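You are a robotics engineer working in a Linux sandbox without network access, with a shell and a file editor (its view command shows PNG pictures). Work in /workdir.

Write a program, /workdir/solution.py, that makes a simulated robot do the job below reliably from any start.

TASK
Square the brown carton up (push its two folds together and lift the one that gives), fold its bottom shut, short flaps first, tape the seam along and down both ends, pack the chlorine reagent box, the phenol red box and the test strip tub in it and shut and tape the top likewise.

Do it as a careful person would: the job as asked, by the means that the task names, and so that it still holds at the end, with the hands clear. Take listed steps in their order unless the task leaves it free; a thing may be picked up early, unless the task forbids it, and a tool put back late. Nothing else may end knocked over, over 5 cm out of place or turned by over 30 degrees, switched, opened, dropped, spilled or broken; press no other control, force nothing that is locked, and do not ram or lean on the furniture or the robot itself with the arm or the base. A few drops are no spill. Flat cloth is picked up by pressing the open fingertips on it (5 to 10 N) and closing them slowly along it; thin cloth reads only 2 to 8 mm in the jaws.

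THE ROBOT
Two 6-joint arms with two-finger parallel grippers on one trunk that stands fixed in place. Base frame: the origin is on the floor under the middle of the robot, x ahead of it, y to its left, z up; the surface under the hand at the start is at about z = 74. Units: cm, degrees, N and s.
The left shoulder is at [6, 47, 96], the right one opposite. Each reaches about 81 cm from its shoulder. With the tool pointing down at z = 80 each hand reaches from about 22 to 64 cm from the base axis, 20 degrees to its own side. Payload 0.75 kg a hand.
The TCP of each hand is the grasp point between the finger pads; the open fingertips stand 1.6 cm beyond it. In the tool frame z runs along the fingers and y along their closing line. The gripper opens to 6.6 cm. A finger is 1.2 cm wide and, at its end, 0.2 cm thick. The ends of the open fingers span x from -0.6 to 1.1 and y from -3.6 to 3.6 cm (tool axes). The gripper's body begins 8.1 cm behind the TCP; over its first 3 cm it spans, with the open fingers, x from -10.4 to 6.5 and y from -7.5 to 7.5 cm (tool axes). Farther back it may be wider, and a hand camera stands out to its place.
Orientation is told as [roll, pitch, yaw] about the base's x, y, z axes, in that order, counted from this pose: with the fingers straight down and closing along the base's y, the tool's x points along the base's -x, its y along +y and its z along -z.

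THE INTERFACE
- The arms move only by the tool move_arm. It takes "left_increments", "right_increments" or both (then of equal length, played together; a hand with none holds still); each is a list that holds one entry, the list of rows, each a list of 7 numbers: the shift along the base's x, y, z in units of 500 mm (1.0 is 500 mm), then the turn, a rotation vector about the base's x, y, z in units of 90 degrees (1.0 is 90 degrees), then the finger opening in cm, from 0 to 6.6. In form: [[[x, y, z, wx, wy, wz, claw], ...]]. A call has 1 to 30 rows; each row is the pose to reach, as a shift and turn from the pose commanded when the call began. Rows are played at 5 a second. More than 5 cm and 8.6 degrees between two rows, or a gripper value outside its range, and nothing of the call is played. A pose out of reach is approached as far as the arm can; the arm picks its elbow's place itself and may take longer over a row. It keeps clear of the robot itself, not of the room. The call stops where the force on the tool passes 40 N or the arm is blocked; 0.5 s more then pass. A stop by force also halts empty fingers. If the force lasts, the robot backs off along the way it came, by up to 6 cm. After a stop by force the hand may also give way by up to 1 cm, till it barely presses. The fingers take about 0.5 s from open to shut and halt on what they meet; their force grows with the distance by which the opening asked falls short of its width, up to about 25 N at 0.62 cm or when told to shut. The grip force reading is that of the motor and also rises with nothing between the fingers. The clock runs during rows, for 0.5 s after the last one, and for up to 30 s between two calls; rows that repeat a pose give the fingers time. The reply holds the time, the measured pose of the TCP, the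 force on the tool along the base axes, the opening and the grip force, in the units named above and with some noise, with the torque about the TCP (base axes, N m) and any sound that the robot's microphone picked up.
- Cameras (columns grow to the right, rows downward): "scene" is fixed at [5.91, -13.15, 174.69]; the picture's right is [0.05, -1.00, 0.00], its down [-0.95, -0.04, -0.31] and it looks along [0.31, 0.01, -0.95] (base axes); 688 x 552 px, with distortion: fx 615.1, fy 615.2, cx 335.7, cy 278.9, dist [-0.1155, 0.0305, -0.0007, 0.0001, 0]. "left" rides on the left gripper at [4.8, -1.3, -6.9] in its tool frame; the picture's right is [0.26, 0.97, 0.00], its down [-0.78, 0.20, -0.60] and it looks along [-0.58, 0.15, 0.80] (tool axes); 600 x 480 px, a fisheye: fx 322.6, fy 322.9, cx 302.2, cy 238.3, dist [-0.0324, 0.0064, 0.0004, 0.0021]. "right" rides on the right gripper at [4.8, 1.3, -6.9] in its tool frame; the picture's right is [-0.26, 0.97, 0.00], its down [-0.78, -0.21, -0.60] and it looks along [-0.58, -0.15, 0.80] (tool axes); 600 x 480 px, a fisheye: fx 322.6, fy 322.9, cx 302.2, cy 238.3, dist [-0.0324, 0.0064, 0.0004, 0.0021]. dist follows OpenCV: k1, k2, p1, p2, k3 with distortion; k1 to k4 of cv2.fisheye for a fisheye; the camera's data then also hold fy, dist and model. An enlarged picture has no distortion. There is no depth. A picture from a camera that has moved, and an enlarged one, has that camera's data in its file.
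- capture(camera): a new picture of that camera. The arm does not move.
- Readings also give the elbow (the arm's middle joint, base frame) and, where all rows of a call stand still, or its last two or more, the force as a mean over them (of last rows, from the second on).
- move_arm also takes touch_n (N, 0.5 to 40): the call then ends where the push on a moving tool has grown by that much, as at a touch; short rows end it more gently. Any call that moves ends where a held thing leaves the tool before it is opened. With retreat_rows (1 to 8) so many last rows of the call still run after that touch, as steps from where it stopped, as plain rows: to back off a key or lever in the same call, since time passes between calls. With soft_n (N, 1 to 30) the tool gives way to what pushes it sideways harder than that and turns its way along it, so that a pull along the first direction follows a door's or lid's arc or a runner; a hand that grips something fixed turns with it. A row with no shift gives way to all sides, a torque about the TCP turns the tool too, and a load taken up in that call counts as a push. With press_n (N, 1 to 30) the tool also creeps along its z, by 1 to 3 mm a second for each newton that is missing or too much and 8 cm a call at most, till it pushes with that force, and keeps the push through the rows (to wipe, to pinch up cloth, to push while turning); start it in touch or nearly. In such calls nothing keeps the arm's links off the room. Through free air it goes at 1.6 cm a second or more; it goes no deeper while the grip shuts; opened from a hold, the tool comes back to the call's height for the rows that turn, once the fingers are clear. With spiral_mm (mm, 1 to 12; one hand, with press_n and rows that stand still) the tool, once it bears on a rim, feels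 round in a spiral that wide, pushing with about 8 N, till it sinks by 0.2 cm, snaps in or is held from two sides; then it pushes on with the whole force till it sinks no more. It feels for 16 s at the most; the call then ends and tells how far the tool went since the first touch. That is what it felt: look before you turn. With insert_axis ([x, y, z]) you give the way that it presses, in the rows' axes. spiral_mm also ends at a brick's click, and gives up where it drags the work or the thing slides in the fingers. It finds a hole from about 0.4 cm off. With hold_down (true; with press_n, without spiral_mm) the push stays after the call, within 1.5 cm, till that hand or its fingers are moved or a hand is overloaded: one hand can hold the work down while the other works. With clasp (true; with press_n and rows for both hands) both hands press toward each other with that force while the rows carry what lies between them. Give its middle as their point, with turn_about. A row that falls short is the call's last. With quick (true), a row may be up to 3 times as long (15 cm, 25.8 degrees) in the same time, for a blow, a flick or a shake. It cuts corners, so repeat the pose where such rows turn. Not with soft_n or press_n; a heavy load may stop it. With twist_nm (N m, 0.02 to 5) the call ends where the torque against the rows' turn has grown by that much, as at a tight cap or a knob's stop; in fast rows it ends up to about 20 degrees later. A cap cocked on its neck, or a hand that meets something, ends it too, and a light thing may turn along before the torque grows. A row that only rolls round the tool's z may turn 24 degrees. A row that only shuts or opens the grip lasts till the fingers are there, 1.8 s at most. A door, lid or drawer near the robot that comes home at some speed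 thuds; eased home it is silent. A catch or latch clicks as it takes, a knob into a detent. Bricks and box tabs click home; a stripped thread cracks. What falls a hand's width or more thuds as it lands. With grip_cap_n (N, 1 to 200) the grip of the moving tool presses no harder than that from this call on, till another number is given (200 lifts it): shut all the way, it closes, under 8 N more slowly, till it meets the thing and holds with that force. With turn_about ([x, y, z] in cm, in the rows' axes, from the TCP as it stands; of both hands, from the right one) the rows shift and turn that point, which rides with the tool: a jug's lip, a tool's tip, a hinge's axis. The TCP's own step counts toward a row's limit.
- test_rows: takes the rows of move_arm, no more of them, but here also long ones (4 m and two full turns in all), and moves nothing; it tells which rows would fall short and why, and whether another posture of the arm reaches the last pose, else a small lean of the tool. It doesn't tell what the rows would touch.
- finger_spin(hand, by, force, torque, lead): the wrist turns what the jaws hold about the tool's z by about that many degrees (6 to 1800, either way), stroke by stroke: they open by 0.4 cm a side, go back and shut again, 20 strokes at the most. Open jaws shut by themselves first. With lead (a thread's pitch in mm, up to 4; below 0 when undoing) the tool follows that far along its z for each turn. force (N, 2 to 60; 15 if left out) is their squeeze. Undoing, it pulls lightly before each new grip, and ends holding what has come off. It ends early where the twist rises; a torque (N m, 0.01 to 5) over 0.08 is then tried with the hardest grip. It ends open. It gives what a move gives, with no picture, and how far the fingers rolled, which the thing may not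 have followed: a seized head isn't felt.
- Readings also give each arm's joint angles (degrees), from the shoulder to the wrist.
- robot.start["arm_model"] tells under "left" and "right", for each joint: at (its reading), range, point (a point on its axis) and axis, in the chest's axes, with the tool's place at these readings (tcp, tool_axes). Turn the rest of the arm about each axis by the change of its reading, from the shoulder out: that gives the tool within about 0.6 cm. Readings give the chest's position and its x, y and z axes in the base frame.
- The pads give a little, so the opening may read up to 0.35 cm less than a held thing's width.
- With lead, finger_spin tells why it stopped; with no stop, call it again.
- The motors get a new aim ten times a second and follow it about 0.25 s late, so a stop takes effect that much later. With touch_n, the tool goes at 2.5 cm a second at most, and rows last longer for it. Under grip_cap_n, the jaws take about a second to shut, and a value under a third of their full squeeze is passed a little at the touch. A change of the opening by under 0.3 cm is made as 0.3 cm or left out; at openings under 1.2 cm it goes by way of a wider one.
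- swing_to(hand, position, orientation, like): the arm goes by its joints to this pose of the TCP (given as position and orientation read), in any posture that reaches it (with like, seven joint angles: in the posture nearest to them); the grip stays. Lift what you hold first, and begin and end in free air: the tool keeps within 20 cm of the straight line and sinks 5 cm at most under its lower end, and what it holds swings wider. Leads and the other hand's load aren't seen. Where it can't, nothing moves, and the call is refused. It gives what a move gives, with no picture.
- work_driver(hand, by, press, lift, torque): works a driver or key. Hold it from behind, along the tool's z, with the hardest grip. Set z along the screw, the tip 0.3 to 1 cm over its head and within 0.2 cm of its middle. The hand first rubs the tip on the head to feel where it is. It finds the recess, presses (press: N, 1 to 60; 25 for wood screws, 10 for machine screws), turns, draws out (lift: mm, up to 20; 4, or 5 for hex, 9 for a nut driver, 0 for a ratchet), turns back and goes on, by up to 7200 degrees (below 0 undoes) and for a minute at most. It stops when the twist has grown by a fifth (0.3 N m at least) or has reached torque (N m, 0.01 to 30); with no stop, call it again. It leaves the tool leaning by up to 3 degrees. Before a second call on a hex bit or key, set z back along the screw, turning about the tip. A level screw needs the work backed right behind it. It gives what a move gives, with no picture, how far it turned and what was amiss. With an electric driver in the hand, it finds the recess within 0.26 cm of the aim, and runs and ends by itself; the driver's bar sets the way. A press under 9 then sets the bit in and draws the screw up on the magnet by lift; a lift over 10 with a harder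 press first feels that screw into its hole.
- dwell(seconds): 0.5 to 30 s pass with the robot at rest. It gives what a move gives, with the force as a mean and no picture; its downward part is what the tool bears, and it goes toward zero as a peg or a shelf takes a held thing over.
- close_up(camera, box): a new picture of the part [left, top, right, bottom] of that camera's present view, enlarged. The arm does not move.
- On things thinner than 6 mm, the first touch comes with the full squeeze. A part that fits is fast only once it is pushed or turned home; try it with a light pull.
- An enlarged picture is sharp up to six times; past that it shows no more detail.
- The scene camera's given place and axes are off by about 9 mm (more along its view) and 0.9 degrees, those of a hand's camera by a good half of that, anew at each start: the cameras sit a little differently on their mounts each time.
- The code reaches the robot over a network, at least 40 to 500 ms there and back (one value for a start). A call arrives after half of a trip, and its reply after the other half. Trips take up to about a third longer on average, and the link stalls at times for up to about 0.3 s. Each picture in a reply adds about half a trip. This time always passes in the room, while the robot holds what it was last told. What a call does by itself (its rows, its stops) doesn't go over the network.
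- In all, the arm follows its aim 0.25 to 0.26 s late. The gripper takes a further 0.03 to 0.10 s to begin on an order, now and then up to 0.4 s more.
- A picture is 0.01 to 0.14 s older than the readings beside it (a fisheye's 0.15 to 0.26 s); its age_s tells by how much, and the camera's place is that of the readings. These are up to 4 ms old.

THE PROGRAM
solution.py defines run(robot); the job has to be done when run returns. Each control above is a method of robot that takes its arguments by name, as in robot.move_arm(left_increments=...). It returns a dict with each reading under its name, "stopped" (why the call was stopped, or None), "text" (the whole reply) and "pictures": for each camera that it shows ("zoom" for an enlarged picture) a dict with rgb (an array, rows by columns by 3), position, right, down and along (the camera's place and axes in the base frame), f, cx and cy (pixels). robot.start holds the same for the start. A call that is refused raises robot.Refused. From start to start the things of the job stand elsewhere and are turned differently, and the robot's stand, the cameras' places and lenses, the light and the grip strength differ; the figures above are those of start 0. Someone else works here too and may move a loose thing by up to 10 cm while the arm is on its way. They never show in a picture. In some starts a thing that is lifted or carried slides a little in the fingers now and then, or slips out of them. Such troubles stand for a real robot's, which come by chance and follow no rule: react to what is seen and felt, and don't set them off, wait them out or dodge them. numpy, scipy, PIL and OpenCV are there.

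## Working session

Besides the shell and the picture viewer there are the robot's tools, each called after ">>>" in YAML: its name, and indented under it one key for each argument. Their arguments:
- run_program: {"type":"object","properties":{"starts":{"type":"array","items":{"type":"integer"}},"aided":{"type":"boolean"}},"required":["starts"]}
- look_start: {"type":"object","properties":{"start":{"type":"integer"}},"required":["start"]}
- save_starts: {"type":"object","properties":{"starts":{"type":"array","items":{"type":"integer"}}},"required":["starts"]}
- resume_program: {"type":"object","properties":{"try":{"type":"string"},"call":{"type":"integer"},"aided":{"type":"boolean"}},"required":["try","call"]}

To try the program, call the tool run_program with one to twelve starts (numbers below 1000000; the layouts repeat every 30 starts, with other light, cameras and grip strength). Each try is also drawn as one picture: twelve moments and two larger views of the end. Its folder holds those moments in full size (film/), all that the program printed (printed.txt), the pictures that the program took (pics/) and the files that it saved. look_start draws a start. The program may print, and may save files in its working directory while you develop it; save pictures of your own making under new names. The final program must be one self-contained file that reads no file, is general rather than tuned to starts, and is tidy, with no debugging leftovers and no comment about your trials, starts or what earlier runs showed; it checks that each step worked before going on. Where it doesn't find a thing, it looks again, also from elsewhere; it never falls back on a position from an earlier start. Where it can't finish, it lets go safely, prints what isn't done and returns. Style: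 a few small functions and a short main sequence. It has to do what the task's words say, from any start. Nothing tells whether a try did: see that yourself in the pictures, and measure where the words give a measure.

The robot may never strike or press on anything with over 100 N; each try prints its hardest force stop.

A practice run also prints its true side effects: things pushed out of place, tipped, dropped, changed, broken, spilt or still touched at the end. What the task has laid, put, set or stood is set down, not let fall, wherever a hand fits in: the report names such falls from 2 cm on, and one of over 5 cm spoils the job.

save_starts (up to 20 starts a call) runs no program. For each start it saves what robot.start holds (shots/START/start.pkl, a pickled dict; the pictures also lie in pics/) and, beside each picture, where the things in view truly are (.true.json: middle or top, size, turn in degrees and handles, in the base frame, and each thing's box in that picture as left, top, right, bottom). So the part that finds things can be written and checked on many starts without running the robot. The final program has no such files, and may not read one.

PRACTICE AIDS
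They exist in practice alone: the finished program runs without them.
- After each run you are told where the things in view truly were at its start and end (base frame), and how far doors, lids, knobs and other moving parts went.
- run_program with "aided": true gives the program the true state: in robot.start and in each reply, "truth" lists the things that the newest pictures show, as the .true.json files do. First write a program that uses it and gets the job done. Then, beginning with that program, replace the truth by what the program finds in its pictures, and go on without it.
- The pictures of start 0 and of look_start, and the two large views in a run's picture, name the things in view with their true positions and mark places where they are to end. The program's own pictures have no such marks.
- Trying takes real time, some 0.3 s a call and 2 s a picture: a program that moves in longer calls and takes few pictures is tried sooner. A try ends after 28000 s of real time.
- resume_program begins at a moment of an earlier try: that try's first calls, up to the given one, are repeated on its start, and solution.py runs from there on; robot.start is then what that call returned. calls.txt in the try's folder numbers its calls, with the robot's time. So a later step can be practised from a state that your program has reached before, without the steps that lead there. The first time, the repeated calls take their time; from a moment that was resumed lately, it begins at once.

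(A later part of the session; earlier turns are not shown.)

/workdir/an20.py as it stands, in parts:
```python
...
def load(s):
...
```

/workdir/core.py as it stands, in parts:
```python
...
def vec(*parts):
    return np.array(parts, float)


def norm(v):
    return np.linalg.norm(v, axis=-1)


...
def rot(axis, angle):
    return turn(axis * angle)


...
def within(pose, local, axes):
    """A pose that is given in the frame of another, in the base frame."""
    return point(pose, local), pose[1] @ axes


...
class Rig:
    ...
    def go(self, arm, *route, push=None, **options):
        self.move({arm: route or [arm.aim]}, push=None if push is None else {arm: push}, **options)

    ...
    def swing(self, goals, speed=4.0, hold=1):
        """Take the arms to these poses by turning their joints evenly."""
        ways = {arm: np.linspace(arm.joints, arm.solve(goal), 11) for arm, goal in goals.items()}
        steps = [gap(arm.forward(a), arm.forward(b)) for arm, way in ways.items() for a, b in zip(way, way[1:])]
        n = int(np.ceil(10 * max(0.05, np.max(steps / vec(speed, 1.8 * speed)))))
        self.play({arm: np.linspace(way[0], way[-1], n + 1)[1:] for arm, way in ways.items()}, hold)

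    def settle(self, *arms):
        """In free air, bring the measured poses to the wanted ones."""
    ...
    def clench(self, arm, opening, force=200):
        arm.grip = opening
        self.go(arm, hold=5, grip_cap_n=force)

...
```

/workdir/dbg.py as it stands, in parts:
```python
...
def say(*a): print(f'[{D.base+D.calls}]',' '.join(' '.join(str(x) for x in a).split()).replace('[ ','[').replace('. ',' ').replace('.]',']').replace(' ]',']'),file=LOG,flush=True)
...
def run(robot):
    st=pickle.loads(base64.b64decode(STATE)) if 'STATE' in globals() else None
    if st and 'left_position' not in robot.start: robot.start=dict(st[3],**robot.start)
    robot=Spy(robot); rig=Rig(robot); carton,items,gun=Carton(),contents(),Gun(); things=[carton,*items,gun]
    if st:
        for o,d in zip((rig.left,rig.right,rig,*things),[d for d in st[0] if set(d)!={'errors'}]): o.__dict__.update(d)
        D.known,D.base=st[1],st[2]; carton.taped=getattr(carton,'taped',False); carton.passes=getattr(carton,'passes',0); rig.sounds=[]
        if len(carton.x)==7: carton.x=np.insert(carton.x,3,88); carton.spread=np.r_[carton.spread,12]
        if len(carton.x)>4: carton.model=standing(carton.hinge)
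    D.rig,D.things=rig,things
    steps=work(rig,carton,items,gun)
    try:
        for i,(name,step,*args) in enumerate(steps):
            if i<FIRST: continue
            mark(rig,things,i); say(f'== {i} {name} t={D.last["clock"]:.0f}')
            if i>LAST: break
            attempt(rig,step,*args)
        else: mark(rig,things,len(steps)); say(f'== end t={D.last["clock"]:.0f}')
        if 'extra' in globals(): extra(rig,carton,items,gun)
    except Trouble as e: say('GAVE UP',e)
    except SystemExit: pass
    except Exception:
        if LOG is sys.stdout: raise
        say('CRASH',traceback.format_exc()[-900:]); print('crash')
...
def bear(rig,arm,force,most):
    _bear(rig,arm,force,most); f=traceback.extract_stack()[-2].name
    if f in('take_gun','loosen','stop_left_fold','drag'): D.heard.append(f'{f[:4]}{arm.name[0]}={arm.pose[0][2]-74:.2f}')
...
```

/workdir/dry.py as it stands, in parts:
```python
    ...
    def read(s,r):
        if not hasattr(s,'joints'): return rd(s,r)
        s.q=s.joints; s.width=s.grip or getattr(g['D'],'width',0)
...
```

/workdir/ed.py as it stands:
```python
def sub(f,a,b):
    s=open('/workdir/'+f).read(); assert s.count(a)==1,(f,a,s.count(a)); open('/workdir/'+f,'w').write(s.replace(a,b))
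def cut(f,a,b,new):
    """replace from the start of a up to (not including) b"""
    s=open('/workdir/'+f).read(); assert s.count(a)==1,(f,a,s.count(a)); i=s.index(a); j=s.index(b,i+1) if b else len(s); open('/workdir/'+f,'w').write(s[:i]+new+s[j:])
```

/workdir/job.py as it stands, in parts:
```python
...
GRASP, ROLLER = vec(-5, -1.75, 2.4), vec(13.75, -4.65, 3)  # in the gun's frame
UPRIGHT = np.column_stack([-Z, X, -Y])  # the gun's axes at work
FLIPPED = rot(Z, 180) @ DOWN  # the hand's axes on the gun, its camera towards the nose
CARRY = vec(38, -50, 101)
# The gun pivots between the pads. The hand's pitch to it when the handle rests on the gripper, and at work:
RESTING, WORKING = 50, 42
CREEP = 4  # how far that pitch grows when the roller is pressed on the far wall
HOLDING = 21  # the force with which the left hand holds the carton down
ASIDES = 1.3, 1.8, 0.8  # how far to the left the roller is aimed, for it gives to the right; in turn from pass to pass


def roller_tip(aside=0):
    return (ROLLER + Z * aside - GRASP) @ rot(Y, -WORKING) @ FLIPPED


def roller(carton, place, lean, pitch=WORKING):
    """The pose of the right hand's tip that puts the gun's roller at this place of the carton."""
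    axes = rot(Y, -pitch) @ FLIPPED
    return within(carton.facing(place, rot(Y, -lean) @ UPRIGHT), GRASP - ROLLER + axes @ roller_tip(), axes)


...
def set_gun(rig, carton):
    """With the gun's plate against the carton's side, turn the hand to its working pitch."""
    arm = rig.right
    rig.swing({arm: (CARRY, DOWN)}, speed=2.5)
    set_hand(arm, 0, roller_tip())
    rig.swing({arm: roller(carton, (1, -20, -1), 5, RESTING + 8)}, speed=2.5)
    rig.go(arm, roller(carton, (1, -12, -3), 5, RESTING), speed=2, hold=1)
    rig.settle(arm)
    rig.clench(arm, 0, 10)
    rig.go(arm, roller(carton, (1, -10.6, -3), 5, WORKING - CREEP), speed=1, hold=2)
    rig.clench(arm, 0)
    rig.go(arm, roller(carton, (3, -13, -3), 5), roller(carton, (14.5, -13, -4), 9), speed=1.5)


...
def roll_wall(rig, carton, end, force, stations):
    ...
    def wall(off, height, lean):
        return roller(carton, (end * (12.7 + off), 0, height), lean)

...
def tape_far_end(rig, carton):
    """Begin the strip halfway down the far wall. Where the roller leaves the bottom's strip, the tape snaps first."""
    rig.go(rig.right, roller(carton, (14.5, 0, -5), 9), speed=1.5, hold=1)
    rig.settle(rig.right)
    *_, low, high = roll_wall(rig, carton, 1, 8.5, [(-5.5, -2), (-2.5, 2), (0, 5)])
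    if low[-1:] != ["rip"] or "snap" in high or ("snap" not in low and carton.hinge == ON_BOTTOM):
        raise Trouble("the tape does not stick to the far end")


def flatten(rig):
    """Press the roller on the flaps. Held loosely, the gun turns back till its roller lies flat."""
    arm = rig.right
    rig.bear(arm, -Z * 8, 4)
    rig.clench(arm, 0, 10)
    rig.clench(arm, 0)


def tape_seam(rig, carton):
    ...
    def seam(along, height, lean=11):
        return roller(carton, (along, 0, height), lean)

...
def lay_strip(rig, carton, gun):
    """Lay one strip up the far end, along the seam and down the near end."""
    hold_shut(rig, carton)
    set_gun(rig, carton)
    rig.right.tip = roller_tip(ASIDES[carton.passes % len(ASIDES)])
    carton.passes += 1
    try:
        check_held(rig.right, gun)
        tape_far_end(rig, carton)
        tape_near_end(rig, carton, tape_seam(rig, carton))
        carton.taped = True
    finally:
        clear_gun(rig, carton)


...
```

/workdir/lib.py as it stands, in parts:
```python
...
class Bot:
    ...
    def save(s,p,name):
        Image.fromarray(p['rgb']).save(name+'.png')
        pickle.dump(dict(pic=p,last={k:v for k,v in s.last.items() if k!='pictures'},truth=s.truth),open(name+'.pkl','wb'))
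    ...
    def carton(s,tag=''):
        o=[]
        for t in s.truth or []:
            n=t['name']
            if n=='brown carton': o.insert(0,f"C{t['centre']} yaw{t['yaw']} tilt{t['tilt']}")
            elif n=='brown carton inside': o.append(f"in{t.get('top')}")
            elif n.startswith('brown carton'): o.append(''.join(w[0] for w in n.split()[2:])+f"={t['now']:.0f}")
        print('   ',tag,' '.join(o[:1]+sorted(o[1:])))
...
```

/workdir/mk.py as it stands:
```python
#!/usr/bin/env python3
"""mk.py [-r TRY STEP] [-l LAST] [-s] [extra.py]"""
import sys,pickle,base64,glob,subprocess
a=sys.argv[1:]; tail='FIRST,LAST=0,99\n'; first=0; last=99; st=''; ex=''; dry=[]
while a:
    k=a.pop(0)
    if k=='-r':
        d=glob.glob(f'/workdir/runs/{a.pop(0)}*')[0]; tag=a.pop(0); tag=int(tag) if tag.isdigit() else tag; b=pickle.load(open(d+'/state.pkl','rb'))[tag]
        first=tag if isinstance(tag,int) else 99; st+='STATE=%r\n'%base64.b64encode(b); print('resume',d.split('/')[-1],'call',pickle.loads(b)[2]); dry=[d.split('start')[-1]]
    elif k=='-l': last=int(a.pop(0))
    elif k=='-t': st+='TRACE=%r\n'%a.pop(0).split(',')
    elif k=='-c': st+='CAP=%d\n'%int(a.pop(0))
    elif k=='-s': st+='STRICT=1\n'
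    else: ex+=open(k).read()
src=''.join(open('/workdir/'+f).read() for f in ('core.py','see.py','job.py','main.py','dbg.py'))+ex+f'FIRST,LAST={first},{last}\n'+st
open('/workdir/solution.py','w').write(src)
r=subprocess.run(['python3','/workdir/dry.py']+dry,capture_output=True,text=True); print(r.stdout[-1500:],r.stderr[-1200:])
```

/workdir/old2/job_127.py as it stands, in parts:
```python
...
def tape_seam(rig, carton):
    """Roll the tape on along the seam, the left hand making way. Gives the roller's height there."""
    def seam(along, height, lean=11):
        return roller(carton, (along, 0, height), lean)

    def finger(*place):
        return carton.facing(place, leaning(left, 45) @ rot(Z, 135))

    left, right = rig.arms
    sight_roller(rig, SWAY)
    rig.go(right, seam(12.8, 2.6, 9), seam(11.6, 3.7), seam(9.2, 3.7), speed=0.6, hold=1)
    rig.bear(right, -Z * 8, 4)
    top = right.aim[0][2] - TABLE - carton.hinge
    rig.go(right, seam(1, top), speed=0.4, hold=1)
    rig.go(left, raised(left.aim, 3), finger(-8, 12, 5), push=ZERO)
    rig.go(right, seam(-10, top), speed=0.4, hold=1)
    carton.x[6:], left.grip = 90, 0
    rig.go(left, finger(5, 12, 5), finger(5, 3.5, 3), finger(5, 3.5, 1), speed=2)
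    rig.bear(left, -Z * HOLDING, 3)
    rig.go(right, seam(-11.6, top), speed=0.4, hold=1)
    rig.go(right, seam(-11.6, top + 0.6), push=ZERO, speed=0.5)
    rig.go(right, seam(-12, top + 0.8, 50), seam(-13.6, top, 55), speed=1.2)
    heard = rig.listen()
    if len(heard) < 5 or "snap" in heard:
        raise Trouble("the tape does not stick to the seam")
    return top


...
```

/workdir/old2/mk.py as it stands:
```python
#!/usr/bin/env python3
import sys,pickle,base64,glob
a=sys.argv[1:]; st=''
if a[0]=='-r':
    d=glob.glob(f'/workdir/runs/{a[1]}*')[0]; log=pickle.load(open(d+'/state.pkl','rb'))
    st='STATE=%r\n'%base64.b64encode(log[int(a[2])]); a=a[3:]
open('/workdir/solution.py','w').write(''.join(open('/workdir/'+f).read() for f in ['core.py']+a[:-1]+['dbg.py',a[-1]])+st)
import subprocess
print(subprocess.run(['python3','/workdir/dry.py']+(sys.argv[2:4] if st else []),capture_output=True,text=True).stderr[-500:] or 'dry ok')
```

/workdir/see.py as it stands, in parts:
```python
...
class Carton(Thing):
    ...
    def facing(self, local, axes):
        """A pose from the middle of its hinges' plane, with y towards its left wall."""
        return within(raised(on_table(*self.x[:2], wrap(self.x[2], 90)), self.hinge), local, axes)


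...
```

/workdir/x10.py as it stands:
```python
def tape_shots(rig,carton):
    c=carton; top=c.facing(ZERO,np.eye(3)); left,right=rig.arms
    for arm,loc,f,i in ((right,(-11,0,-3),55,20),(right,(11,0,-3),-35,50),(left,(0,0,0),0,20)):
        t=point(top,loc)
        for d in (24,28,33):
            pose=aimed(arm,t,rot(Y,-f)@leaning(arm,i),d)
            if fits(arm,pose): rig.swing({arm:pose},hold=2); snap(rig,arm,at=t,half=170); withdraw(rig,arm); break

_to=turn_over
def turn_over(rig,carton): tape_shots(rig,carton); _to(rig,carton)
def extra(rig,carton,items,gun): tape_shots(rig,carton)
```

```bash
cd /workdir && cp job.py old2/job_128.py && python3 - <<'E'
from ed import *
sub('mk.py',"""    elif k=='-l':""","""    elif k=='-R':
        first=int(a.pop(0)); S=[]
        for t in a.pop(0).split(','):
            d=glob.glob(f'/workdir/runs/{t}')[0]; b=pickle.load(open(d+'/state.pkl','rb'))[first]; S.append(base64.b64encode(b)); print('resume',t,'call',pickle.loads(b)[2]); dry=[d.split('start')[-1]]
        st+='STATES=%r\\nSTATE=STATES[-1]\\n'%S
    elif k=='-l':""")
sub('dbg.py',"""    if st and 'left_position' not in""","""    if 'STATES' in globals() and 'dry' not in __import__('os').getcwd():
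        pics=robot.start.get('pictures',{}); S=[pickle.loads(base64.b64decode(s)) for s in STATES]
        def miss(s):
            if 'left_position' in robot.start: return abs(s[3]['clock']-robot.start['clock'])*0.01+norm(vec(*s[3]['left_position'])-robot.start['left_position'])+norm(vec(*s[3]['right_position'])-robot.start['right_position'])
            return abs(s[3]['clock']-robot.start['clock'])
        me=__import__('os').getcwd(); say('cwd',me,list(robot.start)[:6],robot.start.get('text','')[:200])
        k=[i for i,t in enumerate(TRIES) if me.endswith('start'+t.split('start')[-1])]
        st=S[k[0]] if k else min(S,key=miss)
    if st and 'left_position' not in""")
sub('mk.py',"""        for t in a.pop(0).split(','):""","""        T=a.pop(0).split(','); st+='TRIES=%r\\n'%T
        for t in T:""")
sub('job.py','''# The gun pivots between the pads. The hand's pitch to it when the handle rests on the gripper, and at work:
RESTING, WORKING = 50, 42
CREEP = 4  # how far that pitch grows when the roller is pressed on the far wall
''','''PITCH = 48  # of the hand to the gun, which pivots between the pads till its handle rests on the gripper
''')
sub('job.py','''def roller_tip(aside=0):
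    return (ROLLER + Z * aside - GRASP) @ rot(Y, -WORKING) @ FLIPPED


def roller(carton, place, lean, pitch=WORKING):
    """The pose of the right hand's tip that puts the gun's roller at this place of the carton."""
    axes = rot(Y, -pitch) @ FLIPPED
    return within(carton.facing(place, rot(Y, -lean) @ UPRIGHT), GRASP - ROLLER + axes @ roller_tip(), axes)
''','''def roller_tip(aside=0):
    return (ROLLER + Z * aside - GRASP) @ rot(Y, -PITCH) @ FLIPPED


def roller(carton, place, lean):
    """The pose of the right hand's tip that puts the gun's roller at this place of the carton."""
    return carton.facing(place, rot(Y, -lean) @ UPRIGHT @ rot(Y, -PITCH) @ FLIPPED)
''')
sub('job.py','''    rig.swing({arm: roller(carton, (1, -20, -1), 5, RESTING + 8)}, speed=2.5)
    rig.go(arm, roller(carton, (1, -12, -3), 5, RESTING), speed=2, hold=1)
    rig.settle(arm)
    rig.clench(arm, 0, 10)
    rig.go(arm, roller(carton, (1, -10.6, -3), 5, WORKING - CREEP), speed=1, hold=2)
    rig.clench(arm, 0)
    rig.go(arm, roller(carton, (3, -13, -3), 5), roller(carton, (14.5, -13, -4), 9), speed=1.5)
''','''    rig.swing({arm: roller(carton, (8, -20, -1), 5)}, speed=2.5)
    rig.go(arm, roller(carton, (14.5, -13, -4), 9), speed=1.5)
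''')
sub('job.py','''    flatten(rig)
''','''    rig.bear(right, -Z * 8, 4)
''')
import re
s=open('job.py').read(); s=re.sub(r'def flatten\(rig\):.*?\n\n\n','',s,flags=re.S); open('job.py','w').write(s)
sub('job.py','ASIDES = 1.3, 1.8, 0.8','ASIDES = 1.0, 1.6, 0.4')
E
python3 mk.py -c 1400 x1.py x10.py | grep -v CLEAR; python3 dry.py 1 2 3 4 5 | grep -v CLEAR; python3 mk.py -R 7 127_start10,127_start4,127_start6,127_start2 -l 7 -c 200 x1.py x10.py | grep -v CLEAR
```

```text
12
 dry
 ['[429] == end t=0']
 
1
 dry
 ['[425] == end t=0']
2
 dry
 ['[428] == end t=0']
3
 dry
 ['[432] == end t=0']
4
 dry
 ['[419] == end t=0']
5
 dry
 ['[425] == end t=0']
resume 127_start10 call 326
resume 127_start4 call 408
resume 127_start6 call 339
resume 127_start2 call 323
2 dry ['[381] == 8 turn the carton over t=0']
 
```

>>> resume_program:
  try: "127_start10"
  call: 326
  aided: true

```text
start 10: the program ran to its end; ended at 760 s after 95 calls; force stops 0; side effects: none; picture: runs/129_start10/film.png
truly, at the start (base frame, cm): brown carton middle [37.4, -16.8, 74.2], turned -74.0 degrees; chlorine reagent box middle [41.1, 5.3, 75.7], turned -152.0 degrees; brown carton inside top [33.1, -18.0, 81.8], turned -74.0 degrees; phenol red box middle [46.9, 21.6, 75.5], turned 42.0 degrees; test strip tub middle [53.6, 12.3, 76.2], turned -175.0 degrees; brown carton left wall middle [36.4, -13.5, 74.8], turned to 2.0 degrees (shut 90.0, open 0.0); brown carton back wall middle [41.5, -31.3, 75.1], turned to 178.0 degrees (shut 90.0, open 0.0); brown carton front bottom flap middle [28.8, -19.2, 74.2], turned to 0.0 degrees (shut 90.0, open 0.0); brown carton left bottom flap middle [28.3, -15.8, 74.8], turned to 0.0 degrees (shut 90.0, open 0.0);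 brown carton front top flap middle [45.9, -14.4, 74.2], turned to 0.0 degrees (shut 90.0, open 0.0); brown carton left top flap middle [44.6, -11.2, 74.8], turned to 0.0 degrees (shut 90.0, open 0.0); brown carton back bottom flap middle [32.9, -33.7, 75.1], turned to 0.0 degrees (shut 90.0, open 0.0); brown carton back top flap middle [50.0, -28.9, 75.1], turned to 0.0 degrees (shut 90.0, open 0.0); leaflet middle [76.0, -24.2, 87.3], turned -90.0 degrees
truly, at the end (base frame, cm): brown carton middle [33.8, -13.8, 86.6], turned -11.0 degrees; chlorine reagent box middle [26.5, 15.9, 75.7], turned 0.0 degrees; brown carton inside top [35.3, -6.2, 91.1], turned -11.0 degrees; phenol red box middle [26.3, 26.1, 75.5], turned 0.0 degrees; test strip tub middle [55.1, 26.3, 76.2], turned -171.0 degrees; brown carton front bottom flap middle [34.5, -10.0, 91.7], turned to 90.2 degrees (shut 90.0, open 0.0); brown carton right bottom flap middle [42.6, -7.6, 91.3], turned to 90.0 degrees (shut 90.0, open 0.0); brown carton left bottom flap middle [28.1, -4.9, 91.3], turned to 90.0 degrees (shut 90.0, open 0.0); brown carton back bottom flap middle [36.1, -2.4, 91.7], turned to 90.3 degrees (shut 90.0, open 0.0); brown carton back wall middle [36.8, 1.3, 86.6], turned to 90.6 degrees (shut 90.0, open 0.0); brown carton right wall middle [46.3, -8.3, 86.6], turned to 89.4 degrees (shut 90.0, open 0.0); brown carton left wall middle [24.3, -4.1, 86.6], turned to 89.4 degrees (shut 90.0, open 0.0); brown carton front top flap middle [33.8, -13.8, 77.8], turned to -0.3 degrees (shut 90.0, open 0.0); brown carton left top flap middle [24.3, -4.1, 78.2], turned to -0.0 degrees (shut 90.0, open 0.0)
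truly, parts that move: brown carton left wall turns from 90 (shut) to 0 (open) degrees: 2 at the start, 2 to 90.2 on the way, 89.4 at the end; brown carton back wall turns from 90 (shut) to 0 (open) degrees: 178 at the start, 89.8 to 178 on the way, 90.6 at the end; brown carton front bottom flap turns from 90 (shut) to 0 (open) degrees: 0 at the start, 0 to 90.3 on the way, 90.2 at the end; brown carton left bottom flap turns from 90 (shut) to 0 (open) degrees: 0 at the start, 0 to 90.1 on the way, 90 at the end; brown carton front top flap turns from 90 (shut) to 0 (open) degrees: 0 at the start, -0.4 to 2 on the way, -0.3 at the end; brown carton left top flap turns from 90 (shut) to 0 (open) degrees: 0 at the start, 0 to 0 on the way, -0 at the end; brown carton back bottom flap turns from 90 (shut) to 0 (open) degrees: 0 at the start, 0 to 90.3 on the way, 90.3 at the end; brown carton back top flap turns from 90 (shut) to 0 (open) degrees: 0 at the start, -0.6 to 1.9 on the way, 1.9 at the end
```

>>> resume_program:
  try: "127_start4"
  call: 408
  aided: true

```text
start 4: the program ran to its end; ended at 897 s after 96 calls; force stops 0; side effects: none; picture: runs/130_start4/film.png
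truly, at the start (base frame, cm): brown carton middle [36.8, -16.7, 74.2], turned -108.0 degrees; chlorine reagent box middle [28.1, 8.1, 75.7], turned -2.0 degrees; brown carton inside top [32.6, -15.3, 81.8], turned -108.0 degrees; phenol red box middle [42.0, 11.2, 75.5], turned 72.0 degrees; test strip tub middle [50.2, 16.7, 76.2], turned -89.0 degrees; brown carton back wall middle [32.3, -31.0, 75.1], turned to 178.0 degrees (shut 90.0, open 0.0); brown carton left wall middle [37.9, -13.3, 74.8], turned to 2.0 degrees (shut 90.0, open 0.0); brown carton back top flap middle [40.8, -33.7, 75.1], turned to 0.0 degrees (shut 90.0, open 0.0); brown carton back bottom flap middle [23.8, -28.3, 75.1], turned to 0.0 degrees (shut 90.0, open 0.0); brown carton front top flap middle [45.3, -19.4, 74.2], turned to 0.0 degrees (shut 90.0, open 0.0); brown carton front bottom flap middle [28.4, -14.0, 74.2], turned to 0.0 degrees (shut 90.0, open 0.0); brown carton left top flap middle [46.0, -15.9, 74.8], turned to 0.0 degrees (shut 90.0, open 0.0); brown carton left bottom flap middle [29.8, -10.8, 74.8], turned to 0.0 degrees (shut 90.0, open 0.0)
truly, at the end (base frame, cm): brown carton middle [35.7, -13.3, 86.6], turned -13.0 degrees; chlorine reagent box middle [26.9, 16.4, 75.7], turned 0.0 degrees; brown carton inside top [37.4, -5.8, 91.1], turned -13.0 degrees; phenol red box middle [26.4, 26.3, 75.5], turned 0.0 degrees; test strip tub middle [56.2, 26.3, 76.2], turned -84.0 degrees; brown carton front bottom flap middle [36.5, -9.6, 91.7], turned to 90.2 degrees (shut 90.0, open 0.0); brown carton right bottom flap middle [44.5, -7.4, 91.3], turned to 90.1 degrees (shut 90.0, open 0.0); brown carton left bottom flap middle [30.1, -4.1, 91.3], turned to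 90.0 degrees (shut 90.0, open 0.0); brown carton back bottom flap middle [38.1, -2.0, 91.7], turned to 90.3 degrees (shut 90.0, open 0.0); brown carton back wall middle [38.9, 1.7, 86.6], turned to 89.5 degrees (shut 90.0, open 0.0); brown carton right wall middle [48.2, -8.2, 86.6], turned to 90.5 degrees (shut 90.0, open 0.0); brown carton left wall middle [26.4, -3.3, 86.6], turned to 90.5 degrees (shut 90.0, open 0.0); brown carton front top flap middle [35.7, -13.3, 77.8], turned to -0.6 degrees (shut 90.0, open 0.0); brown carton left top flap middle [26.4, -3.3, 78.2], turned to 0.0 degrees (shut 90.0, open 0.0)
truly, parts that move: brown carton back wall turns from 90 (shut) to 0 (open) degrees: 178 at the start, 52.1 to 178 on the way, 89.5 at the end; brown carton left wall turns from 90 (shut) to 0 (open) degrees: 2 at the start, 2 to 127.9 on the way, 90.5 at the end; brown carton back top flap turns from 90 (shut) to 0 (open) degrees: 0 at the start, -0.6 to 2.3 on the way, 1.8 at the end; brown carton back bottom flap turns from 90 (shut) to 0 (open) degrees: 0 at the start, -1.5 to 90.3 on the way, 90.3 at the end; brown carton front top flap turns from 90 (shut) to 0 (open) degrees: 0 at the start, -3.4 to 3.4 on the way, -0.6 at the end; brown carton front bottom flap turns from 90 (shut) to 0 (open) degrees: 0 at the start, -1.5 to 90.3 on the way, 90.2 at the end; brown carton left top flap turns from 90 (shut) to 0 (open) degrees: 0 at the start, 0 to 0 on the way, 0 at the end; brown carton left bottom flap turns from 90 (shut) to 0 (open) degrees: 0 at the start, 0 to 145.1 on the way, 90 at the end
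```

```bash
cd /workdir; for r in 129_start10 130_start4; do echo "## $r"; ./tl $r 0 2000 | sed -E 's/\] \[[-0-9. ]+\] e/] e/'; done
```

```text
## 129_start10
[0] cwd /workdir/runs/129_start10 [stopped, text, clock, left_position, left_orientation, left_force] taken
[326] == 7 tape the bottom t=561
[330] find carton lr [36 -6.9 78.9 90.7 88 88 43.4 45.4] err [0.1 0.3 0.9] s0.82 moved 0.1 W=87 bb=42 fb=44 ft=2 lb=87 rb=88
[332] find tape g r [42.9 -61.4 33.3] err [0.3 -0.1 1.3] s0.93 moved 74.9
[336] find tape g rr [42.8 -61.4 32.2] err [0.2 -0.1 0.2] s0.97 moved 0.1
[338] find tape g r [42.8 -61.4 32.6] err [0.2 -0.1 0.6] s0.93 moved 0.1
[347] e[0 -0 -0] F8 C[-0.1 0.2 -0.3] p-0 k-1 ro [30.3 -46 -14.6] w6.61 [taker=1.73]
[348] e[0 -0.1 -0.1] F5 C[-0.1 0.2 -0.3] p-0 k-0 ro [30.2 -45.9 -14.7] w2.2
[349] e[0.1 -0 -0.1] F9 C[-0.1 0.2 -0.3] p48 k-1 ro [31.3 -45.1 -3.1] w2.2
[350] e[0.2 0 0.1] F10 C[-0.1 0.2 -0.3] p49 k-0 ro [18.5 -30.8 -4] w2.2
[363] e[-0.2 0.1 0.2] F7 C[-0.2 0.5 0] p48 k-0 ro [-4.2 -41.5 -3.9] w2.2
[364] e[-0.1 -0.1 -0.1] F8 C[-0.2 0.5 0] p48 k0 ro [7.6 -20.6 -1.4] w2.2
[365] e[-0.2 -0.1 -0] F10 C[-0.2 0.5 0] p48 k-1 ro [13.9 -13.5 -4.4] w2.2
[366] e[-0.2 -0.1 -0.2] F15 C[-0.2 0.5 0] p48 k-0 ro [14.1 0.4 -5.5] w2.2
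[370] e[0 -0.1 0] F20 C[-0.2 0.5 0] p49 k-1 ro [13.5 0.5 -5.8] w2.2
[371] e[-0.8 0.2 -0.3] F22 C[-0.4 0.6 0.3] p46 k9 ro [12.4 0.4 -6.6] w2.41
[372] e[-1 0 -0.8] F14 C[-0.5 0.6 0.3] p47 k9 ro [12.3 0.4 -4] w2.41 [rip]
[373] e[-1.1 0.5 -0.2] F17 C[-0.5 0.6 0.3] p47 k9 ro [12.2 0.9 -0.6] w2.41 [rip, rip]
[374] e[-0.2 -0.1 -0] F19 C[-0.5 0.5 0.3] p47 k0 ro [12.8 0 -0.7] w2.2
[375] e[-0.2 -0.1 -0.5] F17 C[-0.5 0.5 0.3] p48 k-0 ro [8.9 0.2 2.7] w2.2
[379] e[0.5 -0.3 -0] F14 C[-0.5 0.5 0.3] p46 k-0 ro [1.3 -0.7 1.9] w2.2 [rip, rip, rip, rip]
[381] e[0.5 -0.3 -0] F11 C[-0.5 0.6 0.3] p46 k-0 ro [-9.7 -0.4 1.9] w2.2 [rip, rip, rip]
[386] e[-0.2 -0.5 -0.5] F4 C[-0.5 0.6 0.3] p46 k-0 ro [-11.9 -0.6 1.4] w2.2
[387] e[-0 -0 -0.1] F13 C[-0.5 0.6 0.3] p46 k-0 ro [-11.8 -0.2 2.5] w2.2
[388] e[-0.3 -0.1 -0.5] F1 C[-0.5 0.6 0.3] p46 k-1 ro [-13.9 -0.3 1.5] w2.2
[389] e[-0.2 -0.1 -0.4] F3 C[-0.5 0.6 0.3] p46 k-1 ro [-14.1 -0.1 -1.9] w2.2
[390] e[0.1 0 -0.1] F15 C[-0.5 0.6 0.3] p43 k-8 ro [-13.6 -1.1 -3.4] w2.35 [rip]
[391] e[0.2 -0 0.2] F7 C[-0.4 0.6 0.2] p42 k-9 ro [-13.8 -1.5 -6.4] w2.38
[392] e[-0.2 -0.1 -0.3] F8 C[-0.4 0.7 0.2] p41 k-8 ro [-15.1 -1.9 -6.6] w2.32
[393] e[-0.1 0 -0.5] F9 C[-0.4 0.7 0.2] p45 k-6 ro [-8.6 -18.6 4.7] w2.26 [snap]
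[395] e[-0.3 0.1 -0.4] F8 C[-0.6 1 0.3] p45 k-5 ro [-8.7 -18.4 4.8] w2.26
[396] e[0.1 -0 -0] F11 C[-0.6 1 0.3] p45 k-6 ro [-5.2 -39.8 -3.3] w2.26
[397] e[-0.1 0 -0.1] F7 C[-0.6 1 0.3] p46 k-6 ro [20.2 -30.7 -3.6] w2.23
[398] e[-0.2 0.1 -0.1] F1 C[-0.6 1 0.3] p45 k-5 ro [32.7 -46 -4.4] w2.23
[399] e[0.1 0 0.2] F1 C[-0.6 1 0.3] p28 k-1 ro [31.8 -45.2 -14.7] w2.17
[400] e[-0.2 0.2 -0.1] F4 C[-0.6 1 0.3] p0 k-1 ro [30.4 -45.8 -14.7] w2.17
[401] e[-0.1 0.2 -0.1] F3 C[-0.6 1 0.3] p-0 k-1 ro [30.5 -45.9 -14.6] w6.61
[402] e[0.1 0 -0.2] F5 C[-0.6 1 0.3] p-0 k-1 ro [30.5 -45.9 -14.6] w6.61
[406] find carton lr [35.5 -6.2 79.7 89.9 97 97 101.8 101.7] err [0.2 -0 0.5] s0.91 moved 0.8 W=89 bb=90 bt=2 fb=90 lb=90 rb=90
[406] == 8 turn the carton over t=732
## 130_start4
[0] cwd /workdir/runs/130_start4 [stopped, text, clock, left_position, left_orientation, left_force] taken
[408] == 7 tape the bottom t=695
[412] find carton lr [37.3 -6.7 76.3 93.8 88 88 44.9 48] err [-0.1 -0.2 -0.5] s0.89 moved 0.0 W=87 bb=43 fb=45 ft=2 lb=88 rb=88
[414] find tape g r [44.4 -63.9 30.7] err [-0.7 -0.8 -0.3] s0.92 moved 77.8
[420] find tape g rrr [44.3 -63.8 30.9] err [-0.8 -0.7 -0.1] s0.91 moved 0.1
[422] find tape g r [44.2 -63.8 31.1] err [-0.9 -0.7 0.1] s0.87 moved 0.2
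[430] e[0.1 0 0] F9 C[0 0 0.6] p-0 k0 ro [34 -46.8 -14.7] w6.6 [taker=1.91]
[431] e[0.2 0 -0] F9 C[0 0 0.6] p-0 k-0 ro [34.1 -47 -14.7] w2.17
[432] e[0 0 -0.1] F10 C[0 0 0.6] p44 k-0 ro [35.1 -45.9 -2] w2.2
[433] e[0.2 0.2 -0] F11 C[0 0 0.6] p48 k-0 ro [19.2 -30.2 -4.2] w2.17
[446] e[-0.1 0.2 -0.1] F5 C[0 0.3 1.1] p48 k-1 ro [-2.5 -41.5 -4.3] w2.17
[447] e[0.1 0.1 -0.3] F7 C[0 0.3 1.1] p49 k-1 ro [7.8 -20 -1.5] w2.17
[448] e[-0.2 0 -0.2] F11 C[0 0.3 1.1] p49 k-1 ro [13.9 -13.1 -4.5] w2.17
[449] e[-0.1 0.2 -0.3] F17 C[0 0.3 1.1] p49 k-2 ro [13.6 1.1 -5.4] w2.17
[453] e[0.1 -0 0.2] F20 C[0 0.3 1.1] p49 k-1 ro [13.6 0.9 -5.3] w2.17
[454] e[0.4 0.1 -0] F25 C[-0.2 0.3 0.8] p49 k6 ro [12.7 0.9 -6.1] w2.35
[455] e[0.2 0.1 -0.2] F12 C[-0.3 0.2 1.1] p48 k7 ro [12.5 0.9 -3.2] w2.35 [rip]
[456] e[-0 0 -0.5] F13 C[-0.4 0.2 0.8] p49 k7 ro [12.4 1 -0.9] w2.35 [rip]
[457] e[-0.1 0.2 0] F20 C[-0.2 0.3 0.8] p49 k-0 ro [12.7 0.9 -0.4] w2.2 [rip]
[458] e[-0 0 -0.3] F17 C[-0.2 0.3 1.1] p48 k-0 ro [8.9 0.6 2.9] w2.17
[462] e[0.7 -0.1 0] F14 C[-0.1 0.4 0.8] p48 k-1 ro [1.1 0.1 1.8] w2.17 [rip, rip, rip]
[464] e[0.5 -0.1 0] F12 C[-0.1 0.3 0.6] p47 k-1 ro [-10.1 -0.1 1.9] w2.17 [rip, rip, rip]
[469] e[-0.2 -0.4 -0.6] F3 C[-0.1 0.3 0.8] p48 k-1 ro [-12.3 -0.3 1.2] w2.17
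[470] e[0.1 0 -0] F10 C[-0.1 0.3 0.8] p47 k-1 ro [-11.9 -0.1 2.3] w2.17
[471] e[-0.5 0.4 -0.3] F6 C[-0.1 0.3 0.8] p48 k-1 ro [-14.4 0.3 1.4] w2.17
[472] e[-0.2 0.3 -0.4] F2 C[-0.1 0.3 0.8] p47 k-1 ro [-14.5 0 -2.2] w2.17
[473] e[-0.3 0.4 0] F13 C[-0.1 0.3 0.6] p46 k-3 ro [-13.1 -0.4 -2.2] w2.2 [rip]
[474] e[-0.2 0.4 0.2] F9 C[-0.1 0.3 0.6] p46 k-3 ro [-13 -0.3 -5.2] w2.2 [rip]
[475] e[-0.2 0.1 -0.4] F10 C[-0.1 0.4 0.8] p46 k-4 ro [-14.2 -0.6 -5.9] w2.2
[476] e[0.3 -0.1 -0.4] F9 C[-0.1 0.4 0.8] p46 k-3 ro [-7.1 -18.4 5.1] w2.2 [snap]
[478] e[0.1 0.1 -0.2] F8 C[-0.1 0.7 1.1] p45 k-3 ro [-7.4 -18.6 5.3] w2.2
[479] e[0.2 0 -0.1] F10 C[-0.1 0.7 1.1] p48 k-2 ro [-2.4 -41.5 -4.4] w2.17
[480] e[0.2 0.2 -0.1] F4 C[-0.1 0.7 1.1] p48 k-1 ro [19.5 -30.1 -4.4] w2.17
[481] e[0.1 0.1 -0.1] F7 C[-0.1 0.7 1.1] p48 k-1 ro [35.4 -46.2 -5.3] w2.17
[482] e[0.2 0.1 0.1] F3 C[-0.1 0.7 1.1] p27 k-1 ro [35.3 -46.5 -14.7] w2.2
[483] e[0 0.3 0] F9 C[-0.1 0.7 1.1] p-0 k-0 ro [34 -47.2 -14.7] w2.17
[484] e[-0.1 0.4 -0.3] F3 C[-0.1 0.7 1.1] p-1 k-1 ro [34 -47.2 -14.7] w6.58
[485] e[0.3 0.2 -0.2] F6 C[-0.1 0.7 1.1] p-0 k-1 ro [34 -47.2 -14.7] w6.58
[489] find carton lr [37.3 -6.1 76.1 92.4 97 97 100.2 99.9] err [-0 -0.4 -1.3] s0.86 moved 0.5 W=90 bb=90 bt=2 fb=90 lb=90 rb=90
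[489] == 8 turn the carton over t=869
```

```bash
cd /workdir && python3 - <<'E'
from ed import *
sub('job.py','''ASIDES = 1.0, 1.6, 0.4  # how far to the left the roller is aimed, for it gives to the right; in turn from pass to pass
''','''ASIDE = {1: 0.9, 0: 1.7, -1: 2.4}  # the aim to the left of the seam at the far end, on top and at the near end
DETOURS = 0, 0.6, -0.6  # added to it, in turn from pass to pass
''')
sub('job.py','''(end * (12.7 + off), 0, height)''','''(end * (12.7 + off), ASIDE[end], height)''')
sub('job.py','''roller(carton, (along, 0, height), lean)''','''roller(carton, (along, ASIDE[0], height), lean)''')
sub('job.py','''roller(carton, (14.5, 0, -5), 9)''','''roller(carton, (14.5, ASIDE[1], -5), 9)''')
sub('job.py','''ASIDES[carton.passes % len(ASIDES)]''','''DETOURS[carton.passes % len(DETOURS)]''')
E
python3 mk.py -R 7 127_start10,127_start9,127_start6,127_start2 -l 7 -c 200 x1.py x10.py | grep -v CLEAR
```

```text
resume 127_start10 call 326
resume 127_start9 call 316
resume 127_start6 call 339
resume 127_start2 call 323
2 dry ['[381] == 8 turn the carton over t=0']
 
```

>>> resume_program:
  try: "127_start6"
  call: 339
  aided: true

```text
start 6: the program ran to its end; ended at 862 s after 135 calls; force stops 0; side effects: none; picture: runs/131_start6/film.png
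truly, at the start (base frame, cm): brown carton middle [41.5, -17.2, 74.2], turned -104.0 degrees; chlorine reagent box middle [32.1, 11.0, 75.7], turned 66.0 degrees; brown carton inside top [37.1, -16.1, 81.8], turned -104.0 degrees; phenol red box middle [26.1, -0.4, 75.5], turned -24.0 degrees; test strip tub middle [59.8, 5.2, 76.2], turned -128.0 degrees; brown carton back top flap middle [46.6, -33.9, 75.1], turned to 0.0 degrees (shut 90.0, open 0.0); brown carton back wall middle [37.9, -31.8, 75.1], turned to 178.0 degrees (shut 90.0, open 0.0); brown carton back bottom flap middle [29.3, -29.7, 75.1], turned to 0.0 degrees (shut 90.0, open 0.0); brown carton front top flap middle [50.1, -19.3, 74.2], turned to 0.0 degrees (shut 90.0, open 0.0); brown carton left top flap middle [50.5, -15.8, 74.8], turned to 0.0 degrees (shut 90.0, open 0.0); brown carton left wall middle [42.3, -13.8, 74.8], turned to 2.0 degrees (shut 90.0, open 0.0); brown carton front bottom flap middle [32.8, -15.1, 74.2], turned to 0.0 degrees (shut 90.0, open 0.0); brown carton left bottom flap middle [34.0, -11.8, 74.8], turned to 0.0 degrees (shut 90.0, open 0.0); leaflet middle [75.5, -33.7, 87.3], turned -89.0 degrees; blue tape gun middle [49.5, -67.2, 76.9], turned 24.0 degrees
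truly, at the end (base frame, cm): brown carton middle [34.2, -13.5, 86.6], turned -10.0 degrees; chlorine reagent box middle [26.6, 16.0, 75.7], turned -2.0 degrees; brown carton inside top [35.6, -6.0, 91.1], turned -10.0 degrees; phenol red box middle [27.2, 25.7, 75.5], turned -2.0 degrees; test strip tub middle [56.1, 26.9, 76.2], turned -116.0 degrees; brown carton front bottom flap middle [34.9, -9.8, 91.8], turned to 88.6 degrees (shut 90.0, open 0.0); brown carton right bottom flap middle [42.7, -7.3, 91.3], turned to 89.6 degrees (shut 90.0, open 0.0); brown carton left bottom flap middle [28.2, -4.6, 91.3], turned to 89.6 degrees (shut 90.0, open 0.0); brown carton back bottom flap middle [36.1, -2.1, 91.8], turned to 89.0 degrees (shut 90.0, open 0.0); brown carton back wall middle [36.7, 1.6, 86.6], turned to 89.4 degrees (shut 90.0, open 0.0); brown carton right wall middle [46.5, -7.9, 86.6], turned to 90.6 degrees (shut 90.0, open 0.0); brown carton left wall middle [24.5, -4.0, 86.6], turned to 90.6 degrees (shut 90.0, open 0.0); brown carton front top flap middle [34.2, -13.6, 77.8], turned to -0.6 degrees (shut 90.0, open 0.0); brown carton left top flap middle [24.5, -4.0, 78.2], turned to 0.2 degrees (shut 90.0, open 0.0)
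truly, parts that move: brown carton back top flap turns from 90 (shut) to 0 (open) degrees: 0 at the start, -2.4 to 4 on the way, 1.5 at the end; brown carton back wall turns from 90 (shut) to 0 (open) degrees: 178 at the start, 45 to 178 on the way, 89.4 at the end; brown carton back bottom flap turns from 90 (shut) to 0 (open) degrees: 0 at the start, -0.6 to 90.3 on the way, 89 at the end; brown carton front top flap turns from 90 (shut) to 0 (open) degrees: 0 at the start, -5.1 to 4.6 on the way, -0.6 at the end; brown carton left top flap turns from 90 (shut) to 0 (open) degrees: 0 at the start, 0 to 0.2 on the way, 0.2 at the end; brown carton left wall turns from 90 (shut) to 0 (open) degrees: 2 at the start, 2 to 135 on the way, 90.6 at the end; brown carton front bottom flap turns from 90 (shut) to 0 (open) degrees: 0 at the start, -1.4 to 90.3 on the way, 88.6 at the end; brown carton left bottom flap turns from 90 (shut) to 0 (open) degrees: 0 at the start, 0 to 145.5 on the way, 89.6 at the end
```

```bash
cd /workdir; for r in 131_start6; do echo "## $r"; ./tl $r 0 2000 | sed -E 's/\] \[[-0-9. ]+\] e/] e/' | tail -42 | head -30; done
```

```text
## 131_start6
[391] e[-0.1 0.1 -0] F9 C[-0 0 -0.6] p0 k-1 ro [38.9 -51.9 -14.7] w6.61 [taker=1.76]
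[393] e[0 -0.1 -0.1] F6 C[-0 0 -0.6] p-0 k-1 ro [38.9 -51.8 -14.7] w2.2
[394] e[0 -0.1 -0] F10 C[-0 0 -0.6] p48 k-1 ro [39.5 -50.9 -3.3] w2.17
[395] e[0.1 0 -0.1] F10 C[-0 0 -0.6] p48 k-1 ro [18.5 -31.5 -4.3] w2.17
[410] e[-0.2 0.1 -0] F8 C[-0.1 0.4 0.2] p49 k-1 ro [-4.4 -41.6 -4.4] w2.17
[411] e[-0 0.1 -0] F10 C[-0.1 0.4 0.2] p49 k-1 ro [7.4 -20.2 -1.4] w2.17
[412] e[-0.1 -0 -0] F11 C[-0.1 0.4 0.2] p49 k0 ro [14.1 -13.2 -4.3] w2.17
[413] e[-0.1 0 -0] F16 C[-0.1 0.4 0.2] p48 k-0 ro [14.1 0.6 -5.3] w2.17
[414] e[0.2 -0.1 -0.1] F20 C[-0.1 0.4 0.2] p49 k-0 ro [13.7 0.6 -5.8] w2.17
[415] e[-0.1 -0 -0.3] F23 C[-0.7 0.3 0.2] p48 k7 ro [12.1 0.7 -6.5] w2.34
[416] e[-0.3 0.1 -0.5] F18 C[-0.8 0.3 0.2] p48 k6 ro [11.8 0.8 -3.4] w2.34 [rip]
[417] e[-0.5 0.2 -0.2] F15 C[-0.9 0.3 0.7] p48 k6 ro [11.6 0.8 -0.7] w2.34 [rip, rip]
[418] e[-0.2 0.1 -0] F18 C[-0.8 0.3 0.4] p49 k1 ro [12.9 0.8 -0.5] w2.17
[419] e[0 0 -0.4] F18 C[-0.8 0.3 0.4] p49 k0 ro [9 1.6 2.9] w2.17
[423] e[0.8 -0.3 -0.1] F13 C[-0.8 0.3 0.4] p48 k-0 ro [1.4 0.9 2] w2.17 [rip, rip, rip, rip]
[425] e[0.5 -0.2 -0] F11 C[-0.8 0.4 0.7] p48 k0 ro [-9.8 1 2] w2.17 [rip, rip, rip, rip]
[430] e[0.8 -0.2 -0] F12 C[-0.8 0.6 0.7] p48 k-0 ro [-11.1 0.9 2] w2.17
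[431] e[0 0.1 0] F12 C[-0.8 0.6 0.7] p48 k-0 ro [-11.8 1.3 2.7] w2.17
[432] e[-0.3 -0 -0.2] F2 C[-0.8 0.6 0.7] p48 k-1 ro [-14 1.2 1.8] w2.17
[433] e[-0.1 -0 -0.2] F1 C[-0.8 0.6 0.7] p49 k-1 ro [-13.7 2.2 -2.1] w2.17
[434] e[-0.7 0.3 -0] F15 C[-0.8 0.7 0.7] p48 k-7 ro [-13.7 2.2 -3.3] w2.31
[435] e[-0.7 0.3 0.2] F9 C[-0.8 0.7 0.7] p47 k-7 ro [-13.7 2.2 -6.2] w2.31
[436] e[0.1 -0.1 -0.1] F8 C[-0.8 0.7 0.7] p48 k-7 ro [-14 2.1 -6.4] w2.31
[437] e[-0.1 0.1 -0.3] F10 C[-0.8 0.7 0.7] p48 k-7 ro [-15.1 2.3 -3.5] w2.31
[438] e[-0.7 0.1 -0.1] F15 C[-0.7 0.8 0.7] p47 k-7 ro [-13.7 1.8 -3.3] w2.31
[439] e[-0.6 0.4 0.3] F11 C[-0.7 0.8 0.5] p47 k-7 ro [-13.8 2 -6.1] w2.31
[440] e[0 0 -0.1] F8 C[-0.7 0.8 0.5] p47 k-7 ro [-14.1 1.8 -6.5] w2.31
[441] e[-0.1 0.1 -0.3] F10 C[-0.7 0.8 0.5] p47 k-7 ro [-15.2 2 -3.6] w2.31
[442] e[-0.6 0.1 -0.1] F16 C[-0.7 0.8 0.5] p46 k-7 ro [-13.8 1.6 -3.5] w2.31 [rip]
[443] e[-0.5 0.3 0.3] F10 C[-0.7 0.8 0.5] p45 k-8 ro [-13.9 1.3 -6.4] w2.34
```

```bash
cd /workdir && cat ms; ls runs/129_start10 runs/131_start6 | head -70 | tr '\n' ' '; ./tl 131_start6 0 392 | tail -14 | cut -c1-130;  ./tl 131_start6 443 500 | cut -c1-130 | head -8
```

```text
#!/usr/bin/env python3
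"""ms RUN glob [cols] [crop l,t,r,b] [size]"""
import sys,glob
from PIL import Image
a=sys.argv; fs=sorted(glob.glob(f'/workdir/runs/{a[1]}*/{a[2]}.png')); cols=int(a[3]) if len(a)>3 else 4
ims=[Image.open(f).convert('RGB') for f in fs]
if len(a)>4 and a[4]!='-': ims=[im.crop(tuple(map(int,a[4].split(',')))) for im in ims]
w=int(a[5]) if len(a)>5 else 1280//cols; h=w*ims[0].size[1]//ims[0].size[0]
W=Image.new('RGB',(w*min(cols,len(ims)),h*((len(ims)+cols-1)//cols)))
for i,im in enumerate(ims): W.paste(im.resize((w,h),Image.LANCZOS),(i%cols*w,i//cols*h))
W.save('/workdir/v/m.jpg',quality=90); print(len(ims))
runs/129_start10: a00.pkl a00.png a01.pkl a01.png a02.pkl a02.png calls.txt f0330.pkl f0332.pkl f0336.pkl f0338.pkl f0353.pkl f0406.pkl film film.png log.txt pics printed.txt solution.py state.pkl  runs/131_start6: a00.pkl a00.png a01.pkl a01.png a02.pkl a02.png calls.txt f0343.pkl f0345.pkl f0349.pkl f0351.pkl f0374.pkl f0376.pkl f0380.pkl f0382.pkl f0398.pkl f0459.pkl film film.png log.txt pics printed.txt solution.py state.pkl [351] find tape g r [49.7 -67.2 24.6] err [0.2 -0 0.6] s0.88 moved 0.1
[359] [22.7 -60.4 -15.2] e[-0 0 -0.1] F9 C[0.1 0 -0.4] p-0 k-1 ro [39 -52.3 -14.7] w6.61 [taker=1.75]
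[361] [22.8 -60.4 -15.1] e[0.1 0 -0.1] F3 C[0.1 0 -0.4] p0 k-1 ro [38.9 -52.2 -14.7] w2.17
[362] STOP stopped in row 5 (right hand): the held thing left the tool; the commanded pose is now the measured one
[363] [25 -59.4 6.5] e[0.7 -0.1 1.5] F5 C[0.1 0 -0.4] p21 k1 ro [39.1 -51.7 -14.5] w0.0
[364] [10.5 -42.3 10.5] e[0.5 -0.1 1.2] F8 C[0.1 0 -0.4] p2 k-24 ro [39.1 -51.7 -14.5] w0.0
[364] TROUBLE the tape gun is not in the hand [tape, __enter__, wielding]
[364] L[33.4 24.5 110.9] e[-0.2 0.1 0.1] F[-1 -0 -0] R[38.5 -50.2 102.2] e[0.5 -0.2 1.2] F[8 -1 1] w0.0 C[34.8, -14.5, 86.6] y-12 
[374] find carton lr [36.6 -6.7 78.7 92.7 88 88 45.8 46.5] err [0.3 0.3 0.6] s0.95 moved 0.0 W=91 bb=44 bt=-1 fb=45 ft=2 lb=88 rb=
[374] NOT FOUND tape gun 0.0 [49.8 -67.1 26]
[376] find tape g r [50.1 -67.1 26.2] err [0.3 -0 0.2] s0.92 moved 0.4
[380] find tape g rr [50.1 -67.2 26.4] err [0.3 -0.1 0.4] s0.97 moved 0.1
[382] find tape g r [50 -67.1 26.6] err [0.2 -0 0.6] s0.90 moved 0.1
[391] [22.8 -60.3 -15.1] e[-0.1 0.1 -0] F9 C[-0 0 -0.6] p0 k-1 ro [38.9 -51.9 -14.7] w6.61 [taker=1.76]
[443] [-12.3 2.7 -3.7] e[-0.5 0.3 0.3] F10 C[-0.7 0.8 0.5] p45 k-8 ro [-13.9 1.3 -6.4] w2.34
[444] [-13.1 2.4 -4.1] e[-0.1 0 -0.1] F8 C[-0.7 0.8 0.5] p45 k-8 ro [-14.6 1.1 -6.7] w2.34
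[445] [-6.4 -18 5.8] e[0.1 -0 -0.2] F9 C[-0.7 0.8 0.5] p47 k-2 ro [-7.2 -18.7 4.5] w2.2 [snap]
[447] [-6.6 -17.9 5.9] e[-0.1 0.1 -0.1] F9 C[-0.8 1.1 1.2] p48 k-2 ro [-7.4 -18.5 4.6] w2.2
[448] [9.9 -42.1 9.4] e[-0 0.1 0.1] F10 C[-0.8 1.1 1.2] p48 k-3 ro [-5.2 -40.9 -4.6] w2.2
[450] [9.8 -42.1 9.3] e[-0.1 0 -0] F6 C[-0.8 1.1 1.2] p48 k-3 ro [19.7 -31.4 -4.7] w2.2
[451] [24.1 -59.4 2.9] e[-0.2 -0 -0] F11 C[-0.8 1.1 1.2] p47 k-2 ro [40.5 -51.4 -5.2] w2.2
[452] [23.5 -60.2 -9.7] e[0.1 -0.1 0.4] F7 C[-0.8 1.1 1.2] p28 k-1 ro [40.3 -51.3 -14.7] w2.17
```

```bash
cd /workdir && python3 - <<'E'
from PIL import Image
rs=['129_start10','130_start4','131_start6']
W=Image.new('RGB',(1260,336*3))
for j,r in enumerate(rs):
    for i in range(3):
        W.paste(Image.open(f'runs/{r}/a0{i}.png').convert('RGB').resize((420,336),Image.LANCZOS),(i*420,j*336))
W.save('v/m.jpg',quality=90)
E
```

```text
(no output)
```

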